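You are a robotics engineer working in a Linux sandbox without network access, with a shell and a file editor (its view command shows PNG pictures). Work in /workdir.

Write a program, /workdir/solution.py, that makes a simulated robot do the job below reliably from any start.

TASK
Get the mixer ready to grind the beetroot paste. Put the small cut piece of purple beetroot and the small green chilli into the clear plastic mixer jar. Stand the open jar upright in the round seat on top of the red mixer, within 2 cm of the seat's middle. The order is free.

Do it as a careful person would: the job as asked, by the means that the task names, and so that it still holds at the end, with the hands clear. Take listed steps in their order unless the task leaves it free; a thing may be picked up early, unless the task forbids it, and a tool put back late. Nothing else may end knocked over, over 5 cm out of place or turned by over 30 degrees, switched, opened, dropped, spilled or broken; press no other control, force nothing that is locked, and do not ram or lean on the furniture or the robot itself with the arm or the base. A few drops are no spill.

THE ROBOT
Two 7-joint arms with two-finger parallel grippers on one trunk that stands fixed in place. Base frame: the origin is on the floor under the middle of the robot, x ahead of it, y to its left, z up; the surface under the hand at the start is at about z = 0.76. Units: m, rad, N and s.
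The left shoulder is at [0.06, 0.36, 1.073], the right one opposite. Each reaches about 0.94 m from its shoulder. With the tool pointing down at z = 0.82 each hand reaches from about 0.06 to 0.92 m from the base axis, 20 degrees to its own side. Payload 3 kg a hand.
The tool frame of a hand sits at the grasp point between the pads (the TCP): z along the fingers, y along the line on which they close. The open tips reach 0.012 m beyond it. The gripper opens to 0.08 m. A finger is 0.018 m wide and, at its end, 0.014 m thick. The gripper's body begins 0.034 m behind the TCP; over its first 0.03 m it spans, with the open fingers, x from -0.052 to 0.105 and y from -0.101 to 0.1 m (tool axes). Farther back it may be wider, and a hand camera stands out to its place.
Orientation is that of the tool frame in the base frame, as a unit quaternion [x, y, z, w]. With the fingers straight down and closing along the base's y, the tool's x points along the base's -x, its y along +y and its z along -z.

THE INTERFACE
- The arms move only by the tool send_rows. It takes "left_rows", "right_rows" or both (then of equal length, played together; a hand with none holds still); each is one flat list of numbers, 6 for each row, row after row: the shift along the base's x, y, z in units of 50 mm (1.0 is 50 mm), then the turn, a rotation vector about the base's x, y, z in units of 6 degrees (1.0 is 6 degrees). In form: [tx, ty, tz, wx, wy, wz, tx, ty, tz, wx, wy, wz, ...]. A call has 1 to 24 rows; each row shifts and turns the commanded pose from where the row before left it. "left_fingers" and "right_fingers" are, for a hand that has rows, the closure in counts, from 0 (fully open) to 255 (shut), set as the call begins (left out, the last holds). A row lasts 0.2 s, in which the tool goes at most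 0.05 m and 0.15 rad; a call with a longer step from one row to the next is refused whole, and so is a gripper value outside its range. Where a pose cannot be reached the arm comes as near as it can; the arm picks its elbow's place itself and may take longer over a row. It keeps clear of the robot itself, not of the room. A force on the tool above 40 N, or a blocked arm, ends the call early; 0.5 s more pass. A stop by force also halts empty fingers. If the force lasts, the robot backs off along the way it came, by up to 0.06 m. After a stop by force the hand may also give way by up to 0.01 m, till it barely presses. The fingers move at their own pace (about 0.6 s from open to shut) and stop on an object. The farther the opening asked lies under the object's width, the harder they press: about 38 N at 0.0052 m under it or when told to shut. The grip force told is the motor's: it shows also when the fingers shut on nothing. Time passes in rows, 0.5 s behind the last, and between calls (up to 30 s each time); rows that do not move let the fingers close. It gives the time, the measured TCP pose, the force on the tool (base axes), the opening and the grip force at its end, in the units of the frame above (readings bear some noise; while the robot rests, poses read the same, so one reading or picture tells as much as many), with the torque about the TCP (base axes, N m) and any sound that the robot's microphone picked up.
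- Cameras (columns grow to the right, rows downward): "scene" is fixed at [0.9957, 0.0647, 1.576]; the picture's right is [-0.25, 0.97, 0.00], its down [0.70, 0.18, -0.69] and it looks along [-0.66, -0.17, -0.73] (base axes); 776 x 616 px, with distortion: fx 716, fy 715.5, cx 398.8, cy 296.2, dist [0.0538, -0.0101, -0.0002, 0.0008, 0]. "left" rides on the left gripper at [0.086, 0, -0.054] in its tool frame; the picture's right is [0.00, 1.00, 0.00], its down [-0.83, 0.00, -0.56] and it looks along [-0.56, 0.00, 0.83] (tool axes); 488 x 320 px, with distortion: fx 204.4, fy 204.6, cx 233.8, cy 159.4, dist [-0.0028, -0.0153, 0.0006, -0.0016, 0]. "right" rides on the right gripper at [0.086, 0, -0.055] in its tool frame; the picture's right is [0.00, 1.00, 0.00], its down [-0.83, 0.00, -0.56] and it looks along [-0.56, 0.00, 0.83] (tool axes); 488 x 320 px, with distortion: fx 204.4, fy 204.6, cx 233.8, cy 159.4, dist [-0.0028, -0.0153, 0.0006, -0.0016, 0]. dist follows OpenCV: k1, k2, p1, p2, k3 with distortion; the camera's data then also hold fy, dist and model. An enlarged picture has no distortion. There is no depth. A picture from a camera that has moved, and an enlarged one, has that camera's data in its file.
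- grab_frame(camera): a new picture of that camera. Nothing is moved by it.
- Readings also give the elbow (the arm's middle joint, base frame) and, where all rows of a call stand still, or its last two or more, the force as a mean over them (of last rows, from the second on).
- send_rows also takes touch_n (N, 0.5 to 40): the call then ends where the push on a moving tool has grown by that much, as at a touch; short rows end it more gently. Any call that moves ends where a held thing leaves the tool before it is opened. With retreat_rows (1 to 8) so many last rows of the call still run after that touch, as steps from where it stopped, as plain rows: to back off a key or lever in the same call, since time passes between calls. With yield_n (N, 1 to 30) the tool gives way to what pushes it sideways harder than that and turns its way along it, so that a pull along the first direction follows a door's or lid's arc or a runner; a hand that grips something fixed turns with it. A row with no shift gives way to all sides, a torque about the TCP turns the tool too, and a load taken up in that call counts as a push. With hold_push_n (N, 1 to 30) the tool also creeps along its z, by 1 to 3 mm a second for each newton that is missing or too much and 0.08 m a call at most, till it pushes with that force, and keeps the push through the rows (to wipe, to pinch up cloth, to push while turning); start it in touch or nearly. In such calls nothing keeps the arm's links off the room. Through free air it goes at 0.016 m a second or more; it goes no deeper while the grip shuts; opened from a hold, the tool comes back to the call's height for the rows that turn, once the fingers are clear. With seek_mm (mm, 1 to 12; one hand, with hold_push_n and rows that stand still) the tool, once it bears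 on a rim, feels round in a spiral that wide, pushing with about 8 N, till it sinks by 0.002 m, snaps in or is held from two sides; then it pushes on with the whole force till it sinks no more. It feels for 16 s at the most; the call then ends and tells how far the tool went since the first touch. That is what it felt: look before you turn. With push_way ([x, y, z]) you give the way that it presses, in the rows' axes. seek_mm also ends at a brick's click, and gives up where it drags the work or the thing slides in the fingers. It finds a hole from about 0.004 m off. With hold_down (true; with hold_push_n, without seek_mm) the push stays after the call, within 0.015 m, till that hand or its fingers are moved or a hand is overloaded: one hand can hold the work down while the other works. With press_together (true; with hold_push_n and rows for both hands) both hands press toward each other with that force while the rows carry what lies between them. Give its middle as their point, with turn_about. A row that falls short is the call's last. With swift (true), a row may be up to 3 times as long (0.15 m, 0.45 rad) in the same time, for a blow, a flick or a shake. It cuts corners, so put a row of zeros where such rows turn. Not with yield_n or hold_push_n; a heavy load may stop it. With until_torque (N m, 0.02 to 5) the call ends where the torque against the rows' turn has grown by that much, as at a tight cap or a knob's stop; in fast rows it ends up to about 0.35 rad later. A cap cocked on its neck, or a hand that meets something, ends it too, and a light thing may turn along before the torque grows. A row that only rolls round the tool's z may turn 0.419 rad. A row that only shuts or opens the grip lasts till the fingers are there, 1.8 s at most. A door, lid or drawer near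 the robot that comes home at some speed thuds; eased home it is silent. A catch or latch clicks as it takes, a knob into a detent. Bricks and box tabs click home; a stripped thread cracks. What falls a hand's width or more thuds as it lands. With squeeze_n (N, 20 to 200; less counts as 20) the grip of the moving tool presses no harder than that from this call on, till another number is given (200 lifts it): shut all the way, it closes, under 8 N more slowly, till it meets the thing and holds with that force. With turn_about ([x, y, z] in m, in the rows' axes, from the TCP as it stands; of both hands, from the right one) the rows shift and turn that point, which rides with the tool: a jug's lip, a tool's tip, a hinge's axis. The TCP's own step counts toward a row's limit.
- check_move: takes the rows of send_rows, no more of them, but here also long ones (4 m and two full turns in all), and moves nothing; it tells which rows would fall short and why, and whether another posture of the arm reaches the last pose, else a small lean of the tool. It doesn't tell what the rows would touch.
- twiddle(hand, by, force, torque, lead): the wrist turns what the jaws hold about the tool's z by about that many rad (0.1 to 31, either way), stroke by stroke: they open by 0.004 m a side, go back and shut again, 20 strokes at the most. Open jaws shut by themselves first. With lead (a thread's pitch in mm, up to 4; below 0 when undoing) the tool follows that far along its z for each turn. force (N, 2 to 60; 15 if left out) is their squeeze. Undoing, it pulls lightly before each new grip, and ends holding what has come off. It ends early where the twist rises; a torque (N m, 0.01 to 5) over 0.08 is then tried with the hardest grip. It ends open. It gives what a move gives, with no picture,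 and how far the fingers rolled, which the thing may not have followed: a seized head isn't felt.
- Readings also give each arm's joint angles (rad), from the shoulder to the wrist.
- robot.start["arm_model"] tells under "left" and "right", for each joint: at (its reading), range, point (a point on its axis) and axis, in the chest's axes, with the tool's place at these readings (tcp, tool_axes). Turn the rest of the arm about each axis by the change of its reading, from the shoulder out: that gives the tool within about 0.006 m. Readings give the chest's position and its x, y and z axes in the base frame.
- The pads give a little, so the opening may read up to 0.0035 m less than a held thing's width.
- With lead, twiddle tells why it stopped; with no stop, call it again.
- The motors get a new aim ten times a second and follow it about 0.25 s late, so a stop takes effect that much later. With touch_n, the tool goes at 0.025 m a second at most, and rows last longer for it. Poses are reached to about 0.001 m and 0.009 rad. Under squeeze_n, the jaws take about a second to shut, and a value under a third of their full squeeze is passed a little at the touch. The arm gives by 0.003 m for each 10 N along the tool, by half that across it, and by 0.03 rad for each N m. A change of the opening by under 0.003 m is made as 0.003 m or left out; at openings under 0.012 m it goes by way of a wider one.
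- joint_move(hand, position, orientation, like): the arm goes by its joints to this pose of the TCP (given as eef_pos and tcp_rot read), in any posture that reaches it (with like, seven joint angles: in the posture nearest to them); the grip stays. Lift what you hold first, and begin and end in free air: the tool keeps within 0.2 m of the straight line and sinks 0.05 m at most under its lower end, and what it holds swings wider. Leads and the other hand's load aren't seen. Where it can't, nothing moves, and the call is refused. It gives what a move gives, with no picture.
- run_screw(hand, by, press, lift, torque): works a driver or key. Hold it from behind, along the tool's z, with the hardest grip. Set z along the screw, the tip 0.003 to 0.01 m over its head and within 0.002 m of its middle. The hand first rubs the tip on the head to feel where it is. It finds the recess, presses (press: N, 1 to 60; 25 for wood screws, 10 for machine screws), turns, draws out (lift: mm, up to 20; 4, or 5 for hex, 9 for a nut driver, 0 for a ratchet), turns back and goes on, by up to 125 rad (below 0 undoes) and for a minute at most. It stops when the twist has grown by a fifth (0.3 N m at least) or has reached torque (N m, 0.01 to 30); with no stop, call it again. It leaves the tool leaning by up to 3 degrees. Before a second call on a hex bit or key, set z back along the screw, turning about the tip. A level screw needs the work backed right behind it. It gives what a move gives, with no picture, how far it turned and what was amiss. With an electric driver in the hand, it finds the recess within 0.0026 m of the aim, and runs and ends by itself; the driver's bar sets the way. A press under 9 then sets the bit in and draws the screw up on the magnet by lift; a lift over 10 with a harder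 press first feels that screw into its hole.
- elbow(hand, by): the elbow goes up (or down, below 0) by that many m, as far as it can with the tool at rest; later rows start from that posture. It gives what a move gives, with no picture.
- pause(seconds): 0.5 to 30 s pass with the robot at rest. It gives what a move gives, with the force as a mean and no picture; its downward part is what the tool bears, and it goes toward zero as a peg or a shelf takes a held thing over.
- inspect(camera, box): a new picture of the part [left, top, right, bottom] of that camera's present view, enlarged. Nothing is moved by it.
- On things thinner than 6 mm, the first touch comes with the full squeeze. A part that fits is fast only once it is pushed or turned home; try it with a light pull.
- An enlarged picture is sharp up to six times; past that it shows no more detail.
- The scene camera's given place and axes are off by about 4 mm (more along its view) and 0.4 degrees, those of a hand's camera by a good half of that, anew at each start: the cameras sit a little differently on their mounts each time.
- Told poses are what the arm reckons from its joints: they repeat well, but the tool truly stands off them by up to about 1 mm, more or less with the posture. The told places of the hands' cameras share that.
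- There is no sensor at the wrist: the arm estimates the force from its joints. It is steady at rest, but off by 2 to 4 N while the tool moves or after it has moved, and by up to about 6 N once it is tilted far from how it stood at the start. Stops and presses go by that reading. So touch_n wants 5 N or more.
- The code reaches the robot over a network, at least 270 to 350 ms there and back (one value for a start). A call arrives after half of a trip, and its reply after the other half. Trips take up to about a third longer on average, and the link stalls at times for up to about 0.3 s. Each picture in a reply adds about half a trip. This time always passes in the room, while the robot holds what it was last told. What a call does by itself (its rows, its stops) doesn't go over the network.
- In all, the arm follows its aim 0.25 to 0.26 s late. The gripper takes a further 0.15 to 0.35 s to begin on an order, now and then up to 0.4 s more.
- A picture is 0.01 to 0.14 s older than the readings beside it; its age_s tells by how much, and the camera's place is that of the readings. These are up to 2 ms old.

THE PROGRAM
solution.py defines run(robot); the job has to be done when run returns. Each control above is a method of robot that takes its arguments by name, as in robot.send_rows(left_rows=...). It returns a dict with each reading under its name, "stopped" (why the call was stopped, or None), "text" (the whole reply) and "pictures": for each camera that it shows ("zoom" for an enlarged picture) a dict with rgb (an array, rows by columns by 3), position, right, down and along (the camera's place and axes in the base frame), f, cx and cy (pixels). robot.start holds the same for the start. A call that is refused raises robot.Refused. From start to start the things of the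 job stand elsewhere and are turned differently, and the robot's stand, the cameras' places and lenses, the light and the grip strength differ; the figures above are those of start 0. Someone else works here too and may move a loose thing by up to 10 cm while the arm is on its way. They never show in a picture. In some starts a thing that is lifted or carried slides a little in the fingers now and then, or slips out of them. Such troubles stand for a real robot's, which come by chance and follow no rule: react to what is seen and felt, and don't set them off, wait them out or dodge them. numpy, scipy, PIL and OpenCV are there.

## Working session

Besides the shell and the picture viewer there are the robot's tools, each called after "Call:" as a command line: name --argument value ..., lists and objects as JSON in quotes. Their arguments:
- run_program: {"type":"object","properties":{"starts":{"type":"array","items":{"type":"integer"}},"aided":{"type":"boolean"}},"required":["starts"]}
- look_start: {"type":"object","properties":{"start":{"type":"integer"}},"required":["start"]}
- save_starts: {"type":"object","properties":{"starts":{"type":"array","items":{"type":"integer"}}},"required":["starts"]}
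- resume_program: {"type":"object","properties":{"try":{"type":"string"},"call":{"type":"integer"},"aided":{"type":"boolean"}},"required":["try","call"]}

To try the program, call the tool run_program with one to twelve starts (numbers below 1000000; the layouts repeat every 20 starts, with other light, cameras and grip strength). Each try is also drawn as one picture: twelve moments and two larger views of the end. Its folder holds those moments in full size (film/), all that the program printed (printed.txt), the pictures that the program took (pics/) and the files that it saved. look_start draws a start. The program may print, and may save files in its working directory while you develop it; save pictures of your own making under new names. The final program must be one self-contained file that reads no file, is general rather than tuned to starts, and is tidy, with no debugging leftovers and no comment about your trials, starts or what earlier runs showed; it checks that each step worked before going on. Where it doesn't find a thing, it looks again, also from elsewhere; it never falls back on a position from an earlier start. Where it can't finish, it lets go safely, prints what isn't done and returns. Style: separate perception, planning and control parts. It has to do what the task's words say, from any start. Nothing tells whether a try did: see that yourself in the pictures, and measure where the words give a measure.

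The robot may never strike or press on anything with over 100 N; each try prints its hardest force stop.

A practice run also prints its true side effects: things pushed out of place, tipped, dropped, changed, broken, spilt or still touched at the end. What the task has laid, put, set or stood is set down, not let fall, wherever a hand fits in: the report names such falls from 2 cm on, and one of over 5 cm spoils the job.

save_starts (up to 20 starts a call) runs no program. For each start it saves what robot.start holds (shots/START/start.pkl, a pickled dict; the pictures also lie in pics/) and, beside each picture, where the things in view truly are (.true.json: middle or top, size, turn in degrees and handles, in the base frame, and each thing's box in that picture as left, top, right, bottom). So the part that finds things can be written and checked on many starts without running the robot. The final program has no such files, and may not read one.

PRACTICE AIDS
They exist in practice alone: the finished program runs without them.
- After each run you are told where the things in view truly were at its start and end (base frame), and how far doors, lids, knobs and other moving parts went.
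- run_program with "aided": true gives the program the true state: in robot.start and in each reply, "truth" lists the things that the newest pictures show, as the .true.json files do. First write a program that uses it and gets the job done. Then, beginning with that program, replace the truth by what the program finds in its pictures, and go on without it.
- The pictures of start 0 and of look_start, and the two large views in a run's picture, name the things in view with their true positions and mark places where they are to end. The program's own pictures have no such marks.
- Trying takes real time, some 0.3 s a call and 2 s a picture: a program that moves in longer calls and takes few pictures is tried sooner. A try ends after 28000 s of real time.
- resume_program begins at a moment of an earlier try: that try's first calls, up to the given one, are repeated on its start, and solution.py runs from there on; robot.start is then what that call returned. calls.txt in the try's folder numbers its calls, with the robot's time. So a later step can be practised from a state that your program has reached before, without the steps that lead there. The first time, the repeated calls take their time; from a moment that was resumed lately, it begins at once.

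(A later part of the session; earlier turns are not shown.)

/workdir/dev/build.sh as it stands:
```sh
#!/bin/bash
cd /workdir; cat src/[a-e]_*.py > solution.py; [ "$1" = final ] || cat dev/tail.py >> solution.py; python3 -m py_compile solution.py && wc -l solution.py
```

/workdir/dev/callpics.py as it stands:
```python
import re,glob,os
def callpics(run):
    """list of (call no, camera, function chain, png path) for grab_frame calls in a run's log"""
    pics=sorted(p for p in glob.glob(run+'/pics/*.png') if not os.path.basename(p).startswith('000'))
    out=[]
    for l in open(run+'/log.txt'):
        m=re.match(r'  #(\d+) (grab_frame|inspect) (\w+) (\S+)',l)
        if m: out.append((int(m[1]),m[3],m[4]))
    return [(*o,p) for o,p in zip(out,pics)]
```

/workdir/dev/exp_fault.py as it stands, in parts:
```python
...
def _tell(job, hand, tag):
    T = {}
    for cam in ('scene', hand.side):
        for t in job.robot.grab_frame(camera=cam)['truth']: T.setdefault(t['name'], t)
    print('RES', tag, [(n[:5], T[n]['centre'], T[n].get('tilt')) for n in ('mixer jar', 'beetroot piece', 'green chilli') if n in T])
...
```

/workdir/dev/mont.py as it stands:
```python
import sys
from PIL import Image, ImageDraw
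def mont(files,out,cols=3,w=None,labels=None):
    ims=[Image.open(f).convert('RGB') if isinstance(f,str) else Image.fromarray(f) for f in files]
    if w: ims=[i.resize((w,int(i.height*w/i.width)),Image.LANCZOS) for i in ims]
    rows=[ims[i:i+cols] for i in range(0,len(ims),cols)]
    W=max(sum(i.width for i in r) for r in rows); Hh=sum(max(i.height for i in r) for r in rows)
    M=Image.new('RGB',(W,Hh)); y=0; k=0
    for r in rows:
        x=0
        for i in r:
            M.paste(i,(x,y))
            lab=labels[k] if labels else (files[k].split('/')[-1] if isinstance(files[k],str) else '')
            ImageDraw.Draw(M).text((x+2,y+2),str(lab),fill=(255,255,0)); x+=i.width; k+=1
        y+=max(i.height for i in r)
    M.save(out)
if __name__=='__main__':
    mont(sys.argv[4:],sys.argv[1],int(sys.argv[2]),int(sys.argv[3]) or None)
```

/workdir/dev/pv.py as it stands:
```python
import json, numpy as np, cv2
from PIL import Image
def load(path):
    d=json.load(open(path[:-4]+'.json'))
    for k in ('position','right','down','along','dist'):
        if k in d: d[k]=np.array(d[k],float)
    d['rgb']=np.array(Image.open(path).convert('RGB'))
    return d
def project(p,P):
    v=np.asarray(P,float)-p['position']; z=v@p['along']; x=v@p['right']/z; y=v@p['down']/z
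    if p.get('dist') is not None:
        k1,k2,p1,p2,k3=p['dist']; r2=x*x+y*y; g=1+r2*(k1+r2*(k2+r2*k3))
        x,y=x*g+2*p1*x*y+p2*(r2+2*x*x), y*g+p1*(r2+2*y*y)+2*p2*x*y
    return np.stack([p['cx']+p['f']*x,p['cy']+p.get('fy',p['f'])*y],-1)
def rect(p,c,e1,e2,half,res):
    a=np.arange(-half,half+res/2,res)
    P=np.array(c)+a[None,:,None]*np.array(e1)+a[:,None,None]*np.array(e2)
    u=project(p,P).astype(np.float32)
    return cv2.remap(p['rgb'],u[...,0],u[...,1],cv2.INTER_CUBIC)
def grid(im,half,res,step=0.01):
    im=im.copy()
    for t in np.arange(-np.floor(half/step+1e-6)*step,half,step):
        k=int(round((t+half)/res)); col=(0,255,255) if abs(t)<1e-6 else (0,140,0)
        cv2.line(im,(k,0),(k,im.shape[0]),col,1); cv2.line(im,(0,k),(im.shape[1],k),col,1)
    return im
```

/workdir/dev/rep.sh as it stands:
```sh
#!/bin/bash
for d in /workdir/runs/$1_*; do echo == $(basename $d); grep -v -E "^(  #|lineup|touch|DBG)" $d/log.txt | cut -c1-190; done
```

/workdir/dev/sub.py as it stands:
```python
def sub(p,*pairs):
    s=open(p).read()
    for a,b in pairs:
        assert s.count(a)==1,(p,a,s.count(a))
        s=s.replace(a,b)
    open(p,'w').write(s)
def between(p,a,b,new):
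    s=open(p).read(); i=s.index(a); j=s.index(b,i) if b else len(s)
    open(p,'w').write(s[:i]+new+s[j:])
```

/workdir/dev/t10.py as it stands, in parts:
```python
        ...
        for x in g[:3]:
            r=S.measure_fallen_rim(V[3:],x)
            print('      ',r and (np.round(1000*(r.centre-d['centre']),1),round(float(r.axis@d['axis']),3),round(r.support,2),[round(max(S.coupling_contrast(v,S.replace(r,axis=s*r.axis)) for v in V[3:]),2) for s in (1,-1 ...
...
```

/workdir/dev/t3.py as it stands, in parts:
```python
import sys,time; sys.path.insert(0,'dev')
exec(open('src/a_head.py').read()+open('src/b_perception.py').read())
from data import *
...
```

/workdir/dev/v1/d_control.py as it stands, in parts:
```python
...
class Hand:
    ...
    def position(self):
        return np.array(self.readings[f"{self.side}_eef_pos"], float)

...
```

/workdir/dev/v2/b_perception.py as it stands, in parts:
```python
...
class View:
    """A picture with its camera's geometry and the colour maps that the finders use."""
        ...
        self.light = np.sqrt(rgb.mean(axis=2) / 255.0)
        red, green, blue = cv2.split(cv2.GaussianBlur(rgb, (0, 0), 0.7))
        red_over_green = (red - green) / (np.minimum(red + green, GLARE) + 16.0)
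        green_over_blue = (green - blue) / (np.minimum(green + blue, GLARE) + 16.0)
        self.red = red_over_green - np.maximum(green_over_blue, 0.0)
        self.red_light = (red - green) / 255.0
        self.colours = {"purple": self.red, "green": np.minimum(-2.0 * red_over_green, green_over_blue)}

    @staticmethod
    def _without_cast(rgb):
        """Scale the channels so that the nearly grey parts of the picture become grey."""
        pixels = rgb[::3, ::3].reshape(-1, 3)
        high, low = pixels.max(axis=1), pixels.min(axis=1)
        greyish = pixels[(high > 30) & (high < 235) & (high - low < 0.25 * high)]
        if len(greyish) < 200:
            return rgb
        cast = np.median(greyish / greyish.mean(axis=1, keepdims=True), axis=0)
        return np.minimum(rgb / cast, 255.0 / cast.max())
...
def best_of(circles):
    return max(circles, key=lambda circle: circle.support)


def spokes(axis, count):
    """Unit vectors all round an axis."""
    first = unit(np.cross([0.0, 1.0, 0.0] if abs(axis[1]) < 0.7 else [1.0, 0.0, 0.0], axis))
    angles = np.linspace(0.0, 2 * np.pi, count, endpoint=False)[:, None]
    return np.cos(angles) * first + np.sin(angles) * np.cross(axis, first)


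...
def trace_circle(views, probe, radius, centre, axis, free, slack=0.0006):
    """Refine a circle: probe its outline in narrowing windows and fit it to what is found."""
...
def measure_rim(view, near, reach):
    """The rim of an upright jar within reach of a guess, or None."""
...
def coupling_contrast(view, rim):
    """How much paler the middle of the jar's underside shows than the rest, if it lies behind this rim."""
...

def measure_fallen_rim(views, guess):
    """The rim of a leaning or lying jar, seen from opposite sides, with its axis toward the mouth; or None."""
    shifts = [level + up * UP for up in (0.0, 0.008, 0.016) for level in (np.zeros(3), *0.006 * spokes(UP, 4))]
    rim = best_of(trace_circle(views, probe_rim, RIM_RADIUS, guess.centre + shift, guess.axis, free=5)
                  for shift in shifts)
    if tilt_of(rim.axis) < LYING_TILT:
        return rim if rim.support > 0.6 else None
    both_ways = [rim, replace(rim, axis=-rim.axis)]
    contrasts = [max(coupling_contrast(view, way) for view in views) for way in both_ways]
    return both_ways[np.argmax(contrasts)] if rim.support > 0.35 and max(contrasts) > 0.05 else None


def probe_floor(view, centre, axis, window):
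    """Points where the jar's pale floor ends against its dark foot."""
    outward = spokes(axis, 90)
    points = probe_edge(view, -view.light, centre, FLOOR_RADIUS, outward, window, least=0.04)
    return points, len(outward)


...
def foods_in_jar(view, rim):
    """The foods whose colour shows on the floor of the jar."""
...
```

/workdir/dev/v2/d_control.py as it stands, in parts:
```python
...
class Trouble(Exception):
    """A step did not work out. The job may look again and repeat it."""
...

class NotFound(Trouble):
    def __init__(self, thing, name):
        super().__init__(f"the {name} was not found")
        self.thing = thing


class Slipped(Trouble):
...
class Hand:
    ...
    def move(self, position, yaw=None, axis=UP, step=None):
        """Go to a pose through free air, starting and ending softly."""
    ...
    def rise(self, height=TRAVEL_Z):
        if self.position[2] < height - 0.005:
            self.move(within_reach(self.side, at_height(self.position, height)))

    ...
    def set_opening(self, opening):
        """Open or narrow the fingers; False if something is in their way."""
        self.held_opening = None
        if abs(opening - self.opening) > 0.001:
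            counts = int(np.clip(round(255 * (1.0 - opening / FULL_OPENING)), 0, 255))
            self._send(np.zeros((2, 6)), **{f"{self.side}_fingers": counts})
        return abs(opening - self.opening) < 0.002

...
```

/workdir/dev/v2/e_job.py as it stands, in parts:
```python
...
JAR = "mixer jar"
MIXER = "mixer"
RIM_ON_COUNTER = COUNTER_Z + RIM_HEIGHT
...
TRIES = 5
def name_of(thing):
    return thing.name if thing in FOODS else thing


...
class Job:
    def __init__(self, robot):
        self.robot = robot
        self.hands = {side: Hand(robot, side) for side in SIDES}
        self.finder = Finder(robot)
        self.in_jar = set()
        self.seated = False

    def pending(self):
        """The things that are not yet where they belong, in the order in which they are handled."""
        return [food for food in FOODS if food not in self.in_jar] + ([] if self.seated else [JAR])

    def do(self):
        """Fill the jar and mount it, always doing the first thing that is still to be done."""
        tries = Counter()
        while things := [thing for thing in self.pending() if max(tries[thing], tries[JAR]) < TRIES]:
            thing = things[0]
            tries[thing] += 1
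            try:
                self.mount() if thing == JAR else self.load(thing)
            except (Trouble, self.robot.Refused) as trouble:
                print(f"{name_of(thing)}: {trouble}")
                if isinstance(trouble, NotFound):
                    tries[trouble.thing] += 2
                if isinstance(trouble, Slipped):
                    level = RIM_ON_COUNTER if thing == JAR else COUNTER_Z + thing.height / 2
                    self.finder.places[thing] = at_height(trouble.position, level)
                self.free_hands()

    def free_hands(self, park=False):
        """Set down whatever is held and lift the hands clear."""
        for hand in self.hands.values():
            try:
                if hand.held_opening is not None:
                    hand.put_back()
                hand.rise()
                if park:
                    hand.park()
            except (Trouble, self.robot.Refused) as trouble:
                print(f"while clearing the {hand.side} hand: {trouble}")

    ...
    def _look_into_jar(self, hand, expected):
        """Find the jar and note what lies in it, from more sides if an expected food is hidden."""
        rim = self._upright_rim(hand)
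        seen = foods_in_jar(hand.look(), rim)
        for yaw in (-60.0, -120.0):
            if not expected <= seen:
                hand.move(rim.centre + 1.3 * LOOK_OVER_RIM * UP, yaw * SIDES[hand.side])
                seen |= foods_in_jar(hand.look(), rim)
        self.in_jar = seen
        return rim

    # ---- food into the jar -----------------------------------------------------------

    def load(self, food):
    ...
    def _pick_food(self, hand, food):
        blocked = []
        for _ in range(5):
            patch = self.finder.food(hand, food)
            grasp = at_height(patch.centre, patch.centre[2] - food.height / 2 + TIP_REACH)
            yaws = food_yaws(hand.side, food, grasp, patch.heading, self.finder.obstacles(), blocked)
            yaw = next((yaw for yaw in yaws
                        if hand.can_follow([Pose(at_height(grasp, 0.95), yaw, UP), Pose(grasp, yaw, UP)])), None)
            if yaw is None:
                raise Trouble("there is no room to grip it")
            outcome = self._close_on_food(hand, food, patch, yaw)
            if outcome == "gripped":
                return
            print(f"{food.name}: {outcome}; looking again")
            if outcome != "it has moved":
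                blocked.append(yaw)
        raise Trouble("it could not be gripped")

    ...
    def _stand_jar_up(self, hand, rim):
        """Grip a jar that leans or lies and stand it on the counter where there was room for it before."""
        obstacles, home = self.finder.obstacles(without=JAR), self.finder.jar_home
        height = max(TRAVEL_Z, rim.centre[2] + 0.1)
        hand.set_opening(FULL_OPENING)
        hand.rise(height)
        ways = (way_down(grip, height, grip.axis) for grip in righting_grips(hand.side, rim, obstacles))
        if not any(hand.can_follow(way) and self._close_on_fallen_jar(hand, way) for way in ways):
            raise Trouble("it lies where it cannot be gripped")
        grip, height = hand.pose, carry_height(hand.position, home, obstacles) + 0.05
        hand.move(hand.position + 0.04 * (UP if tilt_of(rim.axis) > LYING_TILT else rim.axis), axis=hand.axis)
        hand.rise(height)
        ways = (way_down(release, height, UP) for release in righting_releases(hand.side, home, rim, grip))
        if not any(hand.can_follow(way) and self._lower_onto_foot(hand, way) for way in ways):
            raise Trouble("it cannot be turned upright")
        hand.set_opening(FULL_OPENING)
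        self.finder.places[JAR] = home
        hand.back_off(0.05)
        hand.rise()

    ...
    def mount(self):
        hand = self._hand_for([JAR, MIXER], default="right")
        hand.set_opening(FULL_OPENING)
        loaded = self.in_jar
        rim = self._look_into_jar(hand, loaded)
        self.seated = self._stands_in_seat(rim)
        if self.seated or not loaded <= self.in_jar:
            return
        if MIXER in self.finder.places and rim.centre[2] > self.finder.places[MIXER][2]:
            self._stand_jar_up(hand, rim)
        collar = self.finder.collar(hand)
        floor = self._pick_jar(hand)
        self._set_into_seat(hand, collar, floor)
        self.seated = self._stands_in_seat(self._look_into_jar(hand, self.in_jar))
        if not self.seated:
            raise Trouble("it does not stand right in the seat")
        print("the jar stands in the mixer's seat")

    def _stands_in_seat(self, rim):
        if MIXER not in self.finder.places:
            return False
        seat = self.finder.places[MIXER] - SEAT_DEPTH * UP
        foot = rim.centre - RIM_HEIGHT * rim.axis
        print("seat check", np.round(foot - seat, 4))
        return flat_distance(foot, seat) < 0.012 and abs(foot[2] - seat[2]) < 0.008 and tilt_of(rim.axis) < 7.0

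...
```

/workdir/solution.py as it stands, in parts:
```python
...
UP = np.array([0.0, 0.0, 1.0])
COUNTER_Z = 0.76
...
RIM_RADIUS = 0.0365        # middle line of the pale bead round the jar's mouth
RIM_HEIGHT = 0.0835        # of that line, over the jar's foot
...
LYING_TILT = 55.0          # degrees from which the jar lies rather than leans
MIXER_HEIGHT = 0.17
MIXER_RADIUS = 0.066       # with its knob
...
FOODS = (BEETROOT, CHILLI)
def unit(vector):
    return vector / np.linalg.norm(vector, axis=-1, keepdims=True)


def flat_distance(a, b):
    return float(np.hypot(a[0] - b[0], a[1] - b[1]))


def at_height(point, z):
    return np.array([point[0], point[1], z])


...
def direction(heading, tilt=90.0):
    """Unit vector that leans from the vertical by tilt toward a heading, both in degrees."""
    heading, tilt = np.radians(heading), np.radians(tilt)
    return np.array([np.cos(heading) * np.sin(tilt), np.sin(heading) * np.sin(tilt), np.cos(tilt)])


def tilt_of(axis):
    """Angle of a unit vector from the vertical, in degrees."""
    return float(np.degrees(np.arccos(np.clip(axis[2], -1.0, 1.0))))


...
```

View /workdir/out/lying3.png

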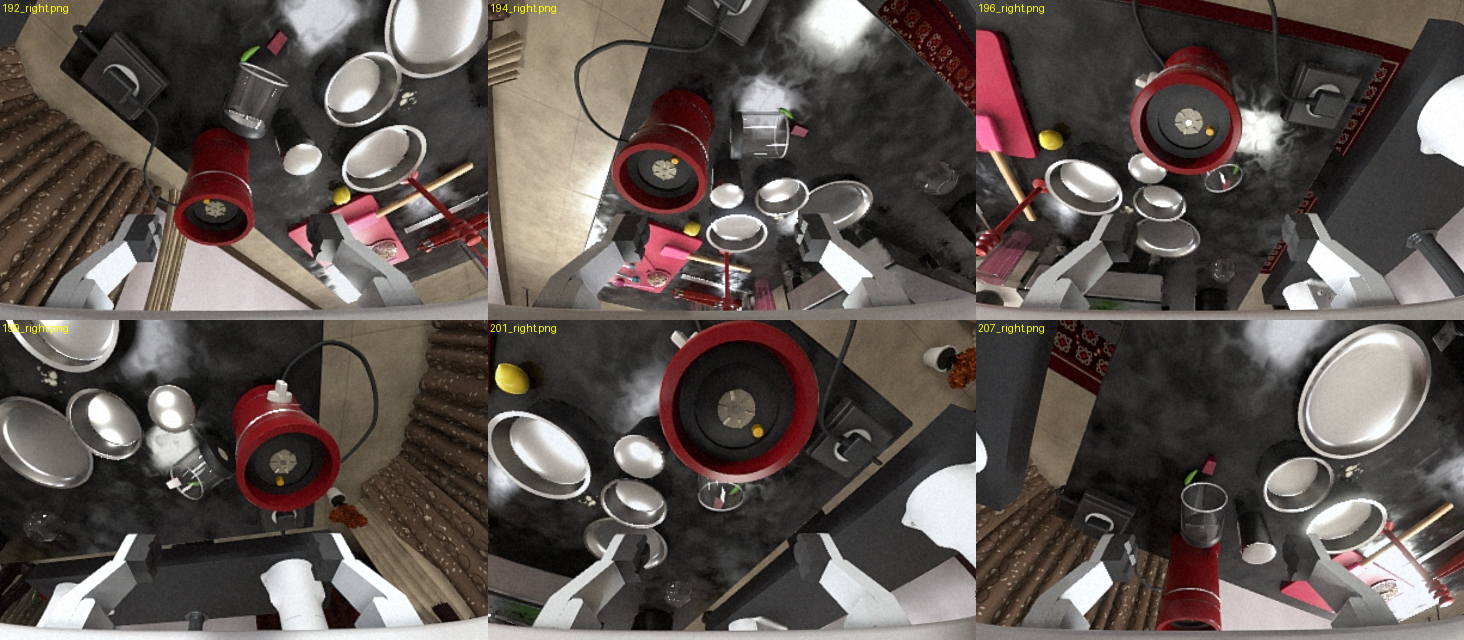

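```bash
cd /workdir && python3 - <<'E'
import sys; sys.path.insert(0,'dev')
from sub import *
between('src/b_perception.py','def measure_fallen_rim(views, guess):','def probe_floor','''def measure_fallen_rim(views, guess, mixer):
    """The rim of a leaning or lying jar, seen from opposite sides, with its axis toward the mouth; or None.

    The foot of a lying jar is where its coupling shows, or else where the mixer would hide it.
    """
    shifts = [level + up * UP for up in (0.0, 0.008, 0.016) for level in (np.zeros(3), *0.006 * spokes(UP, 4))]
    rim = best_of(trace_circle(views, probe_rim, RIM_RADIUS, guess.centre + shift, guess.axis, free=5)
                  for shift in shifts)
    if tilt_of(rim.axis) < LYING_TILT:
        return rim if rim.support > 0.6 else None
    both_ways = [rim, replace(rim, axis=-rim.axis)]
    contrasts = [max(coupling_contrast(view, way) for view in views) for way in both_ways]
    if rim.support > 0.35 and max(contrasts) > 0.05:
        return both_ways[np.argmax(contrasts)]
    for way in both_ways if rim.support > 0.6 and mixer is not None else ():
        if flat_distance(way.centre - (RIM_HEIGHT + 0.06) * way.axis, mixer) < MIXER_RADIUS + 0.02:
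            return way
    return None


''')
sub('src/d_control.py',('''class NotFound(Trouble):''','''class NoRoom(Trouble):
    pass


class NotFound(Trouble):'''))
sub('src/e_job.py',
('''    @staticmethod
    def _fallen_jar(hand, place, reach):''','''    def _fallen_jar(self, hand, place, reach):'''),
('measure_fallen_rim(views, guess)','measure_fallen_rim(views, guess, self.places.get(MIXER))'),
('''hand.position + 0.04 * (UP if tilt_of(rim.axis) > LYING_TILT else rim.axis), axis=hand.axis)''','''hand.position + 0.03 * UP + 0.02 * rim.axis, axis=hand.axis)'''),
('''        self.in_jar = set()
''','''        self.order = [*FOODS, JAR]
        self.in_jar = set()
'''),
('''        return [food for food in FOODS if food not in self.in_jar] + ([] if self.seated else [JAR])
''','''        return [thing for thing in self.order if not (self.seated if thing == JAR else thing in self.in_jar)]
'''),
('''raise Trouble("there is no room to grip it")''','''raise NoRoom("there is no room to grip it")'''),
('''        self.in_jar = seen
        return rim
''','''        self.in_jar = seen
        self.seated = self.seated and self._stands_in_seat(rim)
        return rim
'''),
('''        self.seated = self._stands_in_seat(rim)
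        if self.seated or not loaded <= self.in_jar:
            return
        if MIXER in self.finder.places and rim.centre[2] > self.finder.places[MIXER][2]:
''','''        if not loaded <= self.in_jar:
            return
        if rim.centre[2] > COUNTER_Z + MIXER_HEIGHT:
            print("mixer jar: it is on the mixer but was not set down well; taking it off")
'''))
between('src/e_job.py','    def do(self):','    def free_hands','''    def do(self):
        """Fill the jar and mount it, always doing the first thing that is still to be done."""
        tries = Counter()
        while things := [thing for thing in self.pending() if tries[thing] < TRIES]:
            thing = things[0]
            tries[thing] += 1
            try:
                if thing == JAR:
                    self.mount()
                else:
                    self.load(thing)
            except (Trouble, self.robot.Refused) as trouble:
                print(f"{name_of(thing)}: {trouble}")
                self.free_hands()
                if isinstance(trouble, Slipped):
                    level = RIM_ON_COUNTER if thing == JAR else COUNTER_Z + thing.height / 2
                    self.finder.places[thing] = at_height(trouble.position, level)
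                elif isinstance(trouble, NoRoom):      # there may be room once the jar has gone
                    self.order.remove(thing)
                    self.order.append(thing)
                elif isinstance(trouble, NotFound):    # a whole search is not repeated often
                    tries.update(2 * (self.order if trouble.thing == JAR else [thing]))

''')
s=open('dev/t10.py').read().replace('V[3:],x)','V[3:],x,None)'); open('dev/t10.py','w').write(s)
E
cat >> dev/exp_fault.py <<'E'
_real_put = Job._put_into_jar
def _faulty_put(job, hand):
    if not hasattr(job, 'fplan'):
        job.frng = np.random.default_rng(int(abs(job.robot.start['left_eef_pos'][0]) * 1e4) + SEED); job.fplan = list(FPLAN)
    kind = job.fplan.pop(0) if job.fplan else 'ok'
    if kind == 'ok': return _real_put(job, hand)
    jar, here = job.finder.places[JAR], hand.position.copy(); hand.rise(0.905)
    if kind == 'near': p = jar + job.frng.uniform(0.048, 0.065) * unit((here - jar) * (1, 1, 0))
    elif kind == 'way': p = here + job.frng.uniform(0.1, 0.7) * (jar - here)
    elif kind == 'dish': p = job.plate + (0.015, -0.155, 0)
    elif kind == 'edge': p = job.plate + (0, -0.01, 0) + 0.062 * direction(job.frng.uniform(120, 240))
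    hand.move(at_height(p, 0.905))
    if kind == 'near': hand.move(at_height(p, 0.875))
    at = hand.position.copy(); hand.set_opening(0.05); job.robot.pause(seconds=1); _tell(job, hand, kind); raise Slipped(at)
Job._put_into_jar = _faulty_put
E
cat > dev/fault.sh <<'E'
#!/bin/bash
# usage: fault.sh SEED "jar kinds" "food kinds"
cd /workdir; { cat src/[a-e]_*.py dev/tail.py dev/exp_fault.py; echo "SEED = $1"; echo "PLAN = '$2'.split()"; echo "FPLAN = '$3'.split()"; } > solution.py; python3 -m py_compile solution.py
E
dev/fault.sh 2 "over" "way edge dish ok way edge near"
```

```text
(no output)
```

Call:
run_program --starts '[1,2,7]' --aided true

```text
start 1: the program ran to its end; ended at 970 s after 539 calls; force stops 0; side effects: none; picture: runs/016_start1/film.png
truly, at the start (base frame, m): beetroot piece middle [0.63, 0.15, 0.772], turned 90.0 degrees; mixer jar middle [0.453, -0.079, 0.802], turned 68.0 degrees; green chilli middle [0.632, 0.111, 0.768], turned 93.0 degrees; mixer seat top [0.647, -0.288, 0.91], turned -16.0 degrees; mixer safety pin middle [0.641, -0.31, 0.909], slid to -0.0 (shut 0.0, open 0.004); mixer drive coupling middle [0.647, -0.288, 0.907], turned to 0.0 degrees (shut 0.0, open 360.0); steel spoon middle [0.834, 0.329, 0.953], turned 92.0 degrees; banana leaf middle [0.759, 0.403, 0.95], its own corners [[0.82, 0.301, 0.954], [0.802, 0.514, 0.955], [0.698, 0.505, 0.959], [0.716, 0.292, 0.958]], 100% lying open; white plate middle [0.785, 0.403, 0.944], turned 90.0 degrees; mini mixer middle [0.647, -0.288, 0.845], turned -16.0 degrees; mixer knob middle [0.663, -0.232, 0.839], turned to 0.0 degrees (shut 0.0, open 60.0); small steel plate middle [0.63, 0.12, 0.769], turned 90.0 degrees; big burner knob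 middle [0.61, 0.403, 0.843], turned to 0.0 degrees (shut 0.0, open 160.0); canister lid middle [0.66, -0.15, 0.832], turned 90.0 degrees; mixer plug middle [0.405, -0.29, 0.794], turned 90.0 degrees; mixer cord middle [0.557, -0.21, 0.769]
truly, at the end (base frame, m): beetroot piece middle [0.668, -0.279, 0.929], turned 26.0 degrees; mixer jar middle [0.648, -0.286, 0.953], turned 102.0 degrees; green chilli middle [0.561, -0.248, 0.764], turned -111.0 degrees; mixer seat top [0.647, -0.286, 0.91], turned -16.0 degrees; mixer rotor middle [0.648, -0.286, 0.927], turned to -0.3 degrees (shut 0.0, open 360.0); batter tub middle [0.45, 0.45, 0.813], turned 90.0 degrees; big burner knob middle [0.61, 0.403, 0.843], turned to 0.0 degrees (shut 0.0, open 160.0); mixer plug middle [0.405, -0.29, 0.794], turned 90.0 degrees; banana leaf middle [0.759, 0.403, 0.95], its own corners [[0.82, 0.301, 0.954], [0.802, 0.514, 0.955], [0.698, 0.505, 0.959], [0.716, 0.292, 0.958]], 100% lying open; mixer jar lid middle [0.45, 0.25, 0.781], turned 90.0 degrees; mini mixer middle [0.647, -0.286, 0.845], turned -16.0 degrees; white plate middle [0.785, 0.403, 0.944], turned 90.0 degrees; mixer knob middle [0.663, -0.23, 0.839], turned to 0.0 degrees (shut 0.0, open 60.0); mixer cord middle [0.556, -0.209, 0.769]
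truly, parts that move: mixer safety pin slides from 0 (shut) to 4 (open) mm: -0 at the start, -0 to 2.4 on the way, -0 at the end; mixer drive coupling turns from 0 (shut) to 360 (open) degrees: 0 at the start, 0 to 2.5 on the way, 2.5 at the end; mixer knob turns from 0 (shut) to 60 (open) degrees: 0 at the start, 0 to 0 on the way, 0 at the end; big burner knob turns from 0 (shut) to 160 (open) degrees: 0 at the start, 0 to 0 on the way, 0 at the end; mixer rotor turns from 0 (shut) to 360 (open) degrees: 0 at the start, -0.3 to 0.3 on the way, -0.3 at the end
hilli: it slipped out of the fingers
green chilli: there is no room to grip it
mixer jar: it slipped out of the fingers
mixer jar: it is on the mixer but was not set down well; taking it off
green chilli: the right hand cannot reach [0.56 0.14 0.9 ]
while clearing the right hand: the right hand cannot reach [0.55 0.08 1.04]
green chilli: the green chilli was not found
green chilli: it slipped out of the fingers
mixer jar: it is 23 degrees off upright; standing it up
green chilli: there is no room to grip it
green chilli: there is no room to grip it
Not done: the green chilli is not in the jar

start 2: the program ran to its end; ended at 673 s after 371 calls; force stops 1, the hardest at 51 N; side effects: none; picture: runs/016_start2/film.png
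truly, at the start (base frame, m): beetroot piece middle [0.68, 0.1, 0.772], turned 90.0 degrees; mixer jar middle [0.463, -0.049, 0.802], turned 177.0 degrees; green chilli middle [0.682, 0.061, 0.768], turned 93.0 degrees; mixer seat top [0.614, -0.321, 0.91], turned -84.0 degrees; mixer drive coupling middle [0.614, -0.321, 0.907], turned to 0.0 degrees (shut 0.0, open 360.0); mini mixer middle [0.614, -0.321, 0.845], turned -84.0 degrees; mixer plug middle [0.455, -0.34, 0.794], turned 90.0 degrees; mixer knob middle [0.672, -0.315, 0.839], turned to 0.0 degrees (shut 0.0, open 60.0); banana leaf middle [0.809, 0.353, 0.95], its own corners [[0.87, 0.252, 0.954], [0.852, 0.464, 0.955], [0.748, 0.455, 0.959], [0.766, 0.242, 0.958]], 100% lying open; big burner knob middle [0.66, 0.353, 0.843], turned to 0.0 degrees (shut 0.0, open 160.0); mixer jar lid middle [0.5, 0.2, 0.781], turned 90.0 degrees; canister lid middle [0.71, -0.2, 0.832], turned 90.0 degrees; mixer cord middle [0.609, -0.264, 0.771]; white plate middle [0.835, 0.353, 0.944], turned 90.0 degrees; batter tub middle [0.5, 0.4, 0.813], turned 90.0 degrees; steel spoon middle [0.884, 0.279, 0.953], turned 92.0 degrees
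truly, at the end (base frame, m): beetroot piece middle [0.607, -0.313, 0.932], turned 177.0 degrees; mixer jar middle [0.613, -0.326, 0.954], turned 174.0 degrees; green chilli middle [0.608, -0.353, 0.926], turned 171.0 degrees; mixer seat top [0.615, -0.324, 0.911], turned -85.0 degrees; mixer rotor middle [0.613, -0.326, 0.928], turned to 0.1 degrees (shut 0.0, open 360.0); batter tub middle [0.5, 0.4, 0.813], turned 90.0 degrees; mixer plug middle [0.455, -0.34, 0.794], turned 90.0 degrees; mini mixer middle [0.615, -0.323, 0.846], turned -85.0 degrees; big burner knob middle [0.66, 0.353, 0.843], turned to 0.0 degrees (shut 0.0, open 160.0); mixer jar lid middle [0.5, 0.2, 0.781], turned 90.0 degrees; banana leaf middle [0.809, 0.353, 0.95], its own corners [[0.87, 0.252, 0.954], [0.852, 0.464, 0.955], [0.748, 0.455, 0.959], [0.766, 0.242, 0.958]], 100% lying open; mixer cord middle [0.61, -0.265, 0.77]
truly, parts that move: mixer drive coupling turns from 0 (shut) to 360 (open) degrees: 0 at the start, 0 to 0 on the way, 0 at the end; mixer knob turns from 0 (shut) to 60 (open) degrees: 0 at the start, 0 to 0 on the way, 0 at the end; big burner knob turns from 0 (shut) to 160 (open) degrees: 0 at the start, 0 to 0 on the way, 0 at the end; mixer rotor turns from 0 (shut) to 360 (open) degrees: 0 at the start, 0 to 0.1 on the way, 0.1 at the end; mixer safety pin slides from 0 (shut) to 4 (open) mm: -0 at the start, -0 to 2.4 on the way, 2.4 at the end
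t slipped out of the fingers
beetroot piece: it slipped out of the fingers
green chilli: it slipped out of the fingers
green chilli: there is no room to grip it
mixer jar: it slipped out of the fingers
mixer jar: it is on the mixer but was not set down well; taking it off
green chilli: it slipped out of the fingers
green chilli: the right hand was stopped: stopped in row 2 (right hand): the force on the tool passed its limit at 51 N (the readings are from after the stop); the commanded pose is now the measured one
Done: the jar stands in the mixer's seat with the beetroot and the chilli in it

start 7: the program ran to its end; ended at 1407 s after 667 calls; force stops 0; side effects: none; picture: runs/016_start7/film.png
truly, at the start (base frame, m): beetroot piece middle [0.63, 0.15, 0.772], turned 90.0 degrees; mixer jar middle [0.443, 0.094, 0.802], turned -46.0 degrees; green chilli middle [0.632, 0.111, 0.768], turned 93.0 degrees; mixer seat top [0.724, -0.294, 0.91], turned 40.0 degrees; mixer drive coupling middle [0.724, -0.294, 0.907], turned to 0.0 degrees (shut 0.0, open 360.0); mixer safety pin middle [0.739, -0.311, 0.909], slid to -0.0 (shut 0.0, open 0.004); mixer plug middle [0.405, -0.29, 0.794], turned 90.0 degrees; canister lid middle [0.66, -0.15, 0.832], turned 90.0 degrees; mixer knob middle [0.687, -0.25, 0.839], turned to 0.0 degrees (shut 0.0, open 60.0); big burner knob middle [0.61, 0.403, 0.843], turned to 0.0 degrees (shut 0.0, open 160.0); banana leaf middle [0.759, 0.403, 0.95], its own corners [[0.82, 0.301, 0.954], [0.802, 0.514, 0.955], [0.698, 0.505, 0.959], [0.716, 0.292, 0.958]], 100% lying open; mixer jar lid middle [0.45, 0.25, 0.781], turned 90.0 degrees; mixer cord middle [0.559, -0.219, 0.769]; mini mixer middle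 [0.724, -0.294, 0.845], turned 40.0 degrees; white plate middle [0.785, 0.403, 0.944], turned 90.0 degrees; batter tub middle [0.45, 0.45, 0.813], turned 90.0 degrees
truly, at the end (base frame, m): beetroot piece middle [0.529, 0.125, 0.768], turned 90.0 degrees; mixer jar middle [0.726, -0.294, 0.953], turned -27.0 degrees; green chilli middle [0.62, -0.022, 0.768], turned 82.0 degrees; mixer seat top [0.724, -0.294, 0.91], turned 40.0 degrees; batter tub middle [0.45, 0.45, 0.813], turned 90.0 degrees; big burner knob middle [0.61, 0.403, 0.843], turned to 0.0 degrees (shut 0.0, open 160.0); mixer plug middle [0.405, -0.29, 0.794], turned 90.0 degrees; banana leaf middle [0.759, 0.403, 0.95], its own corners [[0.82, 0.301, 0.954], [0.802, 0.514, 0.955], [0.698, 0.505, 0.959], [0.716, 0.292, 0.958]], 100% lying open; mixer rotor middle [0.726, -0.294, 0.927], turned to -0.0 degrees (shut 0.0, open 360.0); mixer jar lid middle [0.45, 0.25, 0.781], turned 90.0 degrees; white plate middle [0.785, 0.403, 0.944], turned 90.0 degrees; mixer knob middle [0.687, -0.25, 0.839], turned to 0.0 degrees (shut 0.0, open 60.0); mixer cord middle [0.559, -0.219, 0.769]; mini mixer middle [0.724, -0.294, 0.845], turned 40.0 degrees
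truly, parts that move: mixer drive coupling turns from 0 (shut) to 360 (open) degrees: 0 at the start, 0 to 0 on the way, 0 at the end; mixer safety pin slides from 0 (shut) to 4 (open) mm: -0 at the start, -0 to 2.4 on the way, -0 at the end; mixer knob turns from 0 (shut) to 60 (open) degrees: 0 at the start, 0 to 0 on the way, 0 at the end; big burner knob turns from 0 (shut) to 160 (open) degrees: 0 at the start, 0 to 0 on the way, 0 at the end; mixer rotor turns from 0 (shut) to 360 (open) degrees: 0 at the start, 0 to 0 on the way, -0 at the end
 something is in the way; looking again
green chilli: something is in the way; looking again
green chilli: something is in the way; looking again
green chilli: something is in the way; looking again
green chilli: it could not be gripped
green chilli: something is in the way; looking again
green chilli: it has moved; looking again
green chilli: something is in the way; looking again
green chilli: the hand does not come to rest over the jar
mixer jar: it slipped out of the fingers
mixer jar: it is on the mixer but was not set down well; taking it off
Not done: the green chilli is not in the jar
```

```bash
cd /workdir && dev/rep.sh 016 | grep -v "seat check \[.*-0\.1[0-9]* *\]" | grep -v "slipped out" | sed -e "s/('mixer', \[[^]]*\], 0), //"
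```

```text
== 016_start1
RES way [('beetr', [0.543, 0.04, 0.768], 0), ('green', [0.632, 0.11, 0.768], 63)]
beetroot piece: it has moved; looking again
beetroot piece: it has moved; looking again
RES edge [('beetr', [0.638, 0.138, 0.77], 173), ('green', [0.632, 0.11, 0.768], 63)]
beetroot piece: something is in the way; looking again
RES dish [('beetr', [0.632, -0.024, 0.77], 173), ('green', [0.633, 0.11, 0.768], 63)]
beetroot piece: the fingers do not get down beside it; looking again
the beetroot piece is in the jar
RES way [('beetr', [0.461, -0.078, 0.784], 150), ('green', [0.53, -0.007, 0.764], 173)]
green chilli: there is no room to grip it
RES over [('beetr', [0.664, -0.289, 0.932], 160), ('green', [0.53, -0.007, 0.764], 173)]
mixer jar: it is on the mixer but was not set down well; taking it off
seat check [-0.0002 -0.0001  0.0009]
the jar stands in the mixer's seat
seat check [-0.0001 -0.0001  0.001 ]
green chilli: the right hand cannot reach [0.56 0.14 0.9 ]
while clearing the right hand: the right hand cannot reach [0.55 0.08 1.04]
seat check [-0.0001 -0.0003  0.0011]
green chilli: the green chilli was not found
seat check [ 0.0003 -0.0001  0.001 ]
RES near [('mixer', [0.683, -0.296, 0.957], 10), ('beetr', [0.699, -0.294, 0.93], 165), ('green', [0.593, -0.261, 0.764], 63)]
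seat check [-0.0092  0.0001  0.0098]
mixer jar: it is 23 degrees off upright; standing it up
green chilli: there is no room to grip it
seat check [ 0.0008 -0.      0.0009]
the jar stands in the mixer's seat
seat check [0.0006 0.0003 0.0008]
green chilli: there is no room to grip it
Not done: the green chilli is not in the jar
== 016_start2
RES way [('beetr', [0.627, 0.064, 0.772], 0), ('green', [0.682, 0.061, 0.768], 63)]
RES edge [('beetr', [0.62, 0.072, 0.772], 0), ('green', [0.681, 0.061, 0.768], 53)]
RES dish [('beetr', [0.695, -0.068, 0.772], 0), ('green', [0.681, 0.059, 0.768], 63)]
the beetroot piece is in the jar
RES way [('beetr', [0.462, -0.049, 0.787], 0), ('green', [0.529, -0.015, 0.764], 63)]
green chilli: there is no room to grip it
RES over [('beetr', [0.611, -0.302, 0.931], 90), ('green', [0.529, -0.015, 0.764], 63)]
mixer jar: it is on the mixer but was not set down well; taking it off
seat check [ 0.0012 -0.0001  0.0011]
the jar stands in the mixer's seat
seat check [ 0.0011 -0.0003  0.0013]
RES edge [('beetr', [0.611, -0.303, 0.931], 90), ('green', [0.636, 0.047, 0.768], 175)]
seat check [ 0.0011 -0.0003  0.0012]
green chilli: the right hand was stopped: stopped in row 2 (right hand): the force on the tool passed its limit at 51 N (the readings are from after the stop); the commanded pose is now the 
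seat check [-0.0016 -0.0063  0.0018]
seat check [-0.0018 -0.0062  0.0017]
the green chilli is in the jar
Done: the jar stands in the mixer's seat with the beetroot and the chilli in it
== 016_start7
RES way [('beetr', [0.535, 0.124, 0.768], 90), ('green', [0.632, 0.11, 0.768], 63)]
beetroot piece: there is no room to grip it
RES edge [('beetr', [0.532, 0.124, 0.768], 90), ('green', [0.586, 0.156, 0.768], 63)]
RES dish [('beetr', [0.529, 0.125, 0.768], 90), ('green', [0.614, -0.027, 0.768], 38)]
green chilli: something is in the way; looking again
green chilli: something is in the way; looking again
green chilli: something is in the way; looking again
green chilli: something is in the way; looking again
green chilli: something is in the way; looking again
green chilli: it could not be gripped
green chilli: something is in the way; looking again
green chilli: it has moved; looking again
green chilli: it has moved; looking again
green chilli: something is in the way; looking again
green chilli: something is in the way; looking again
green chilli: it could not be gripped
green chilli: something is in the way; looking again
green chilli: something is in the way; looking again
green chilli: something is in the way; looking again
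green chilli: something is in the way; looking again
green chilli: something is in the way; looking again
green chilli: it could not be gripped
green chilli: something is in the way; looking again
green chilli: it has moved; looking again
green chilli: something is in the way; looking again
green chilli: something is in the way; looking again
green chilli: something is in the way; looking again
green chilli: it could not be gripped
green chilli: something is in the way; looking again
green chilli: something is in the way; looking again
green chilli: something is in the way; looking again
green chilli: something is in the way; looking again
green chilli: something is in the way; looking again
green chilli: it could not be gripped
green chilli: something is in the way; looking again
green chilli: something is in the way; looking again
green chilli: something is in the way; looking again
green chilli: something is in the way; looking again
green chilli: something is in the way; looking again
green chilli: it could not be gripped
green chilli: something is in the way; looking again
green chilli: it has moved; looking again
green chilli: something is in the way; looking again
green chilli: the hand does not come to rest over the jar
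RES over [('beetr', [0.529, 0.125, 0.768], 90), ('green', [0.62, -0.022, 0.768], 53)]
mixer jar: it is on the mixer but was not set down well; taking it off
seat check [ 0.0007 -0.0009  0.0013]
the jar stands in the mixer's seat
Not done: the green chilli is not in the jar
```

```bash
cd /workdir && dev/build.sh final >/dev/null && cat > dev/t14.py <<'E'
import sys; sys.path[:0]=['.','dev']
import numpy as np, cv2, solution as S
from pv import load, rect
from callpics import callpics
from mont import mont
cp=[c for c in callpics('runs/016_start7') if '_look_into_jar/look' in c[2]]
ims=[];lab=[]
for c in cp:
    p=load(c[3]); v=S.View(p); z=0.9935 if v.eye[2]>1.1 else S.RIM_ON_COUNTER
    r=S.measure_rim(v,S.at_height(v.eye+0.15*v.axes[2],z),0.06)
    f=r and [x.colour for x in S.foods_in_jar(v,r)]
    print(c[0],r and np.round(r.centre,3),f,end=' | ')
    if r and (f or z>0.9):
        fl=r.centre-(S.RIM_HEIGHT-S.FLOOR_HEIGHT-0.003)*S.UP
        im=rect(p,fl,(0,1,0),(1,0,0),0.06,0.0004); cv2.circle(im,(150,150),int(0.033/0.0004),(0,255,255),1); ims.append(im); lab.append(f'{c[0]} {f}')
mont(ims[:8],'out/fp.png',4,None,labels=lab)
E
python3 dev/t14.py
```

```text
11 [0.444 0.093 0.846] [] | 42 [0.444 0.093 0.846] [] | 55 [0.444 0.093 0.846] [] | 84 [0.444 0.093 0.847] [] | 121 [0.444 0.093 0.841] [] | 187 [0.443 0.093 0.841] [] | 251 [0.444 0.093 0.841] [] | 314 [0.444 0.093 0.841] [] | 379 [0.444 0.092 0.841] [] | 443 [0.444 0.092 0.841] [] | 507 [0.444 0.092 0.841] [] | 593 [0.444 0.093 0.841] [] | 620 [ 0.726 -0.297  0.992] ['purple'] | 666 [ 0.726 -0.296  0.992] ['purple'] | 
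```

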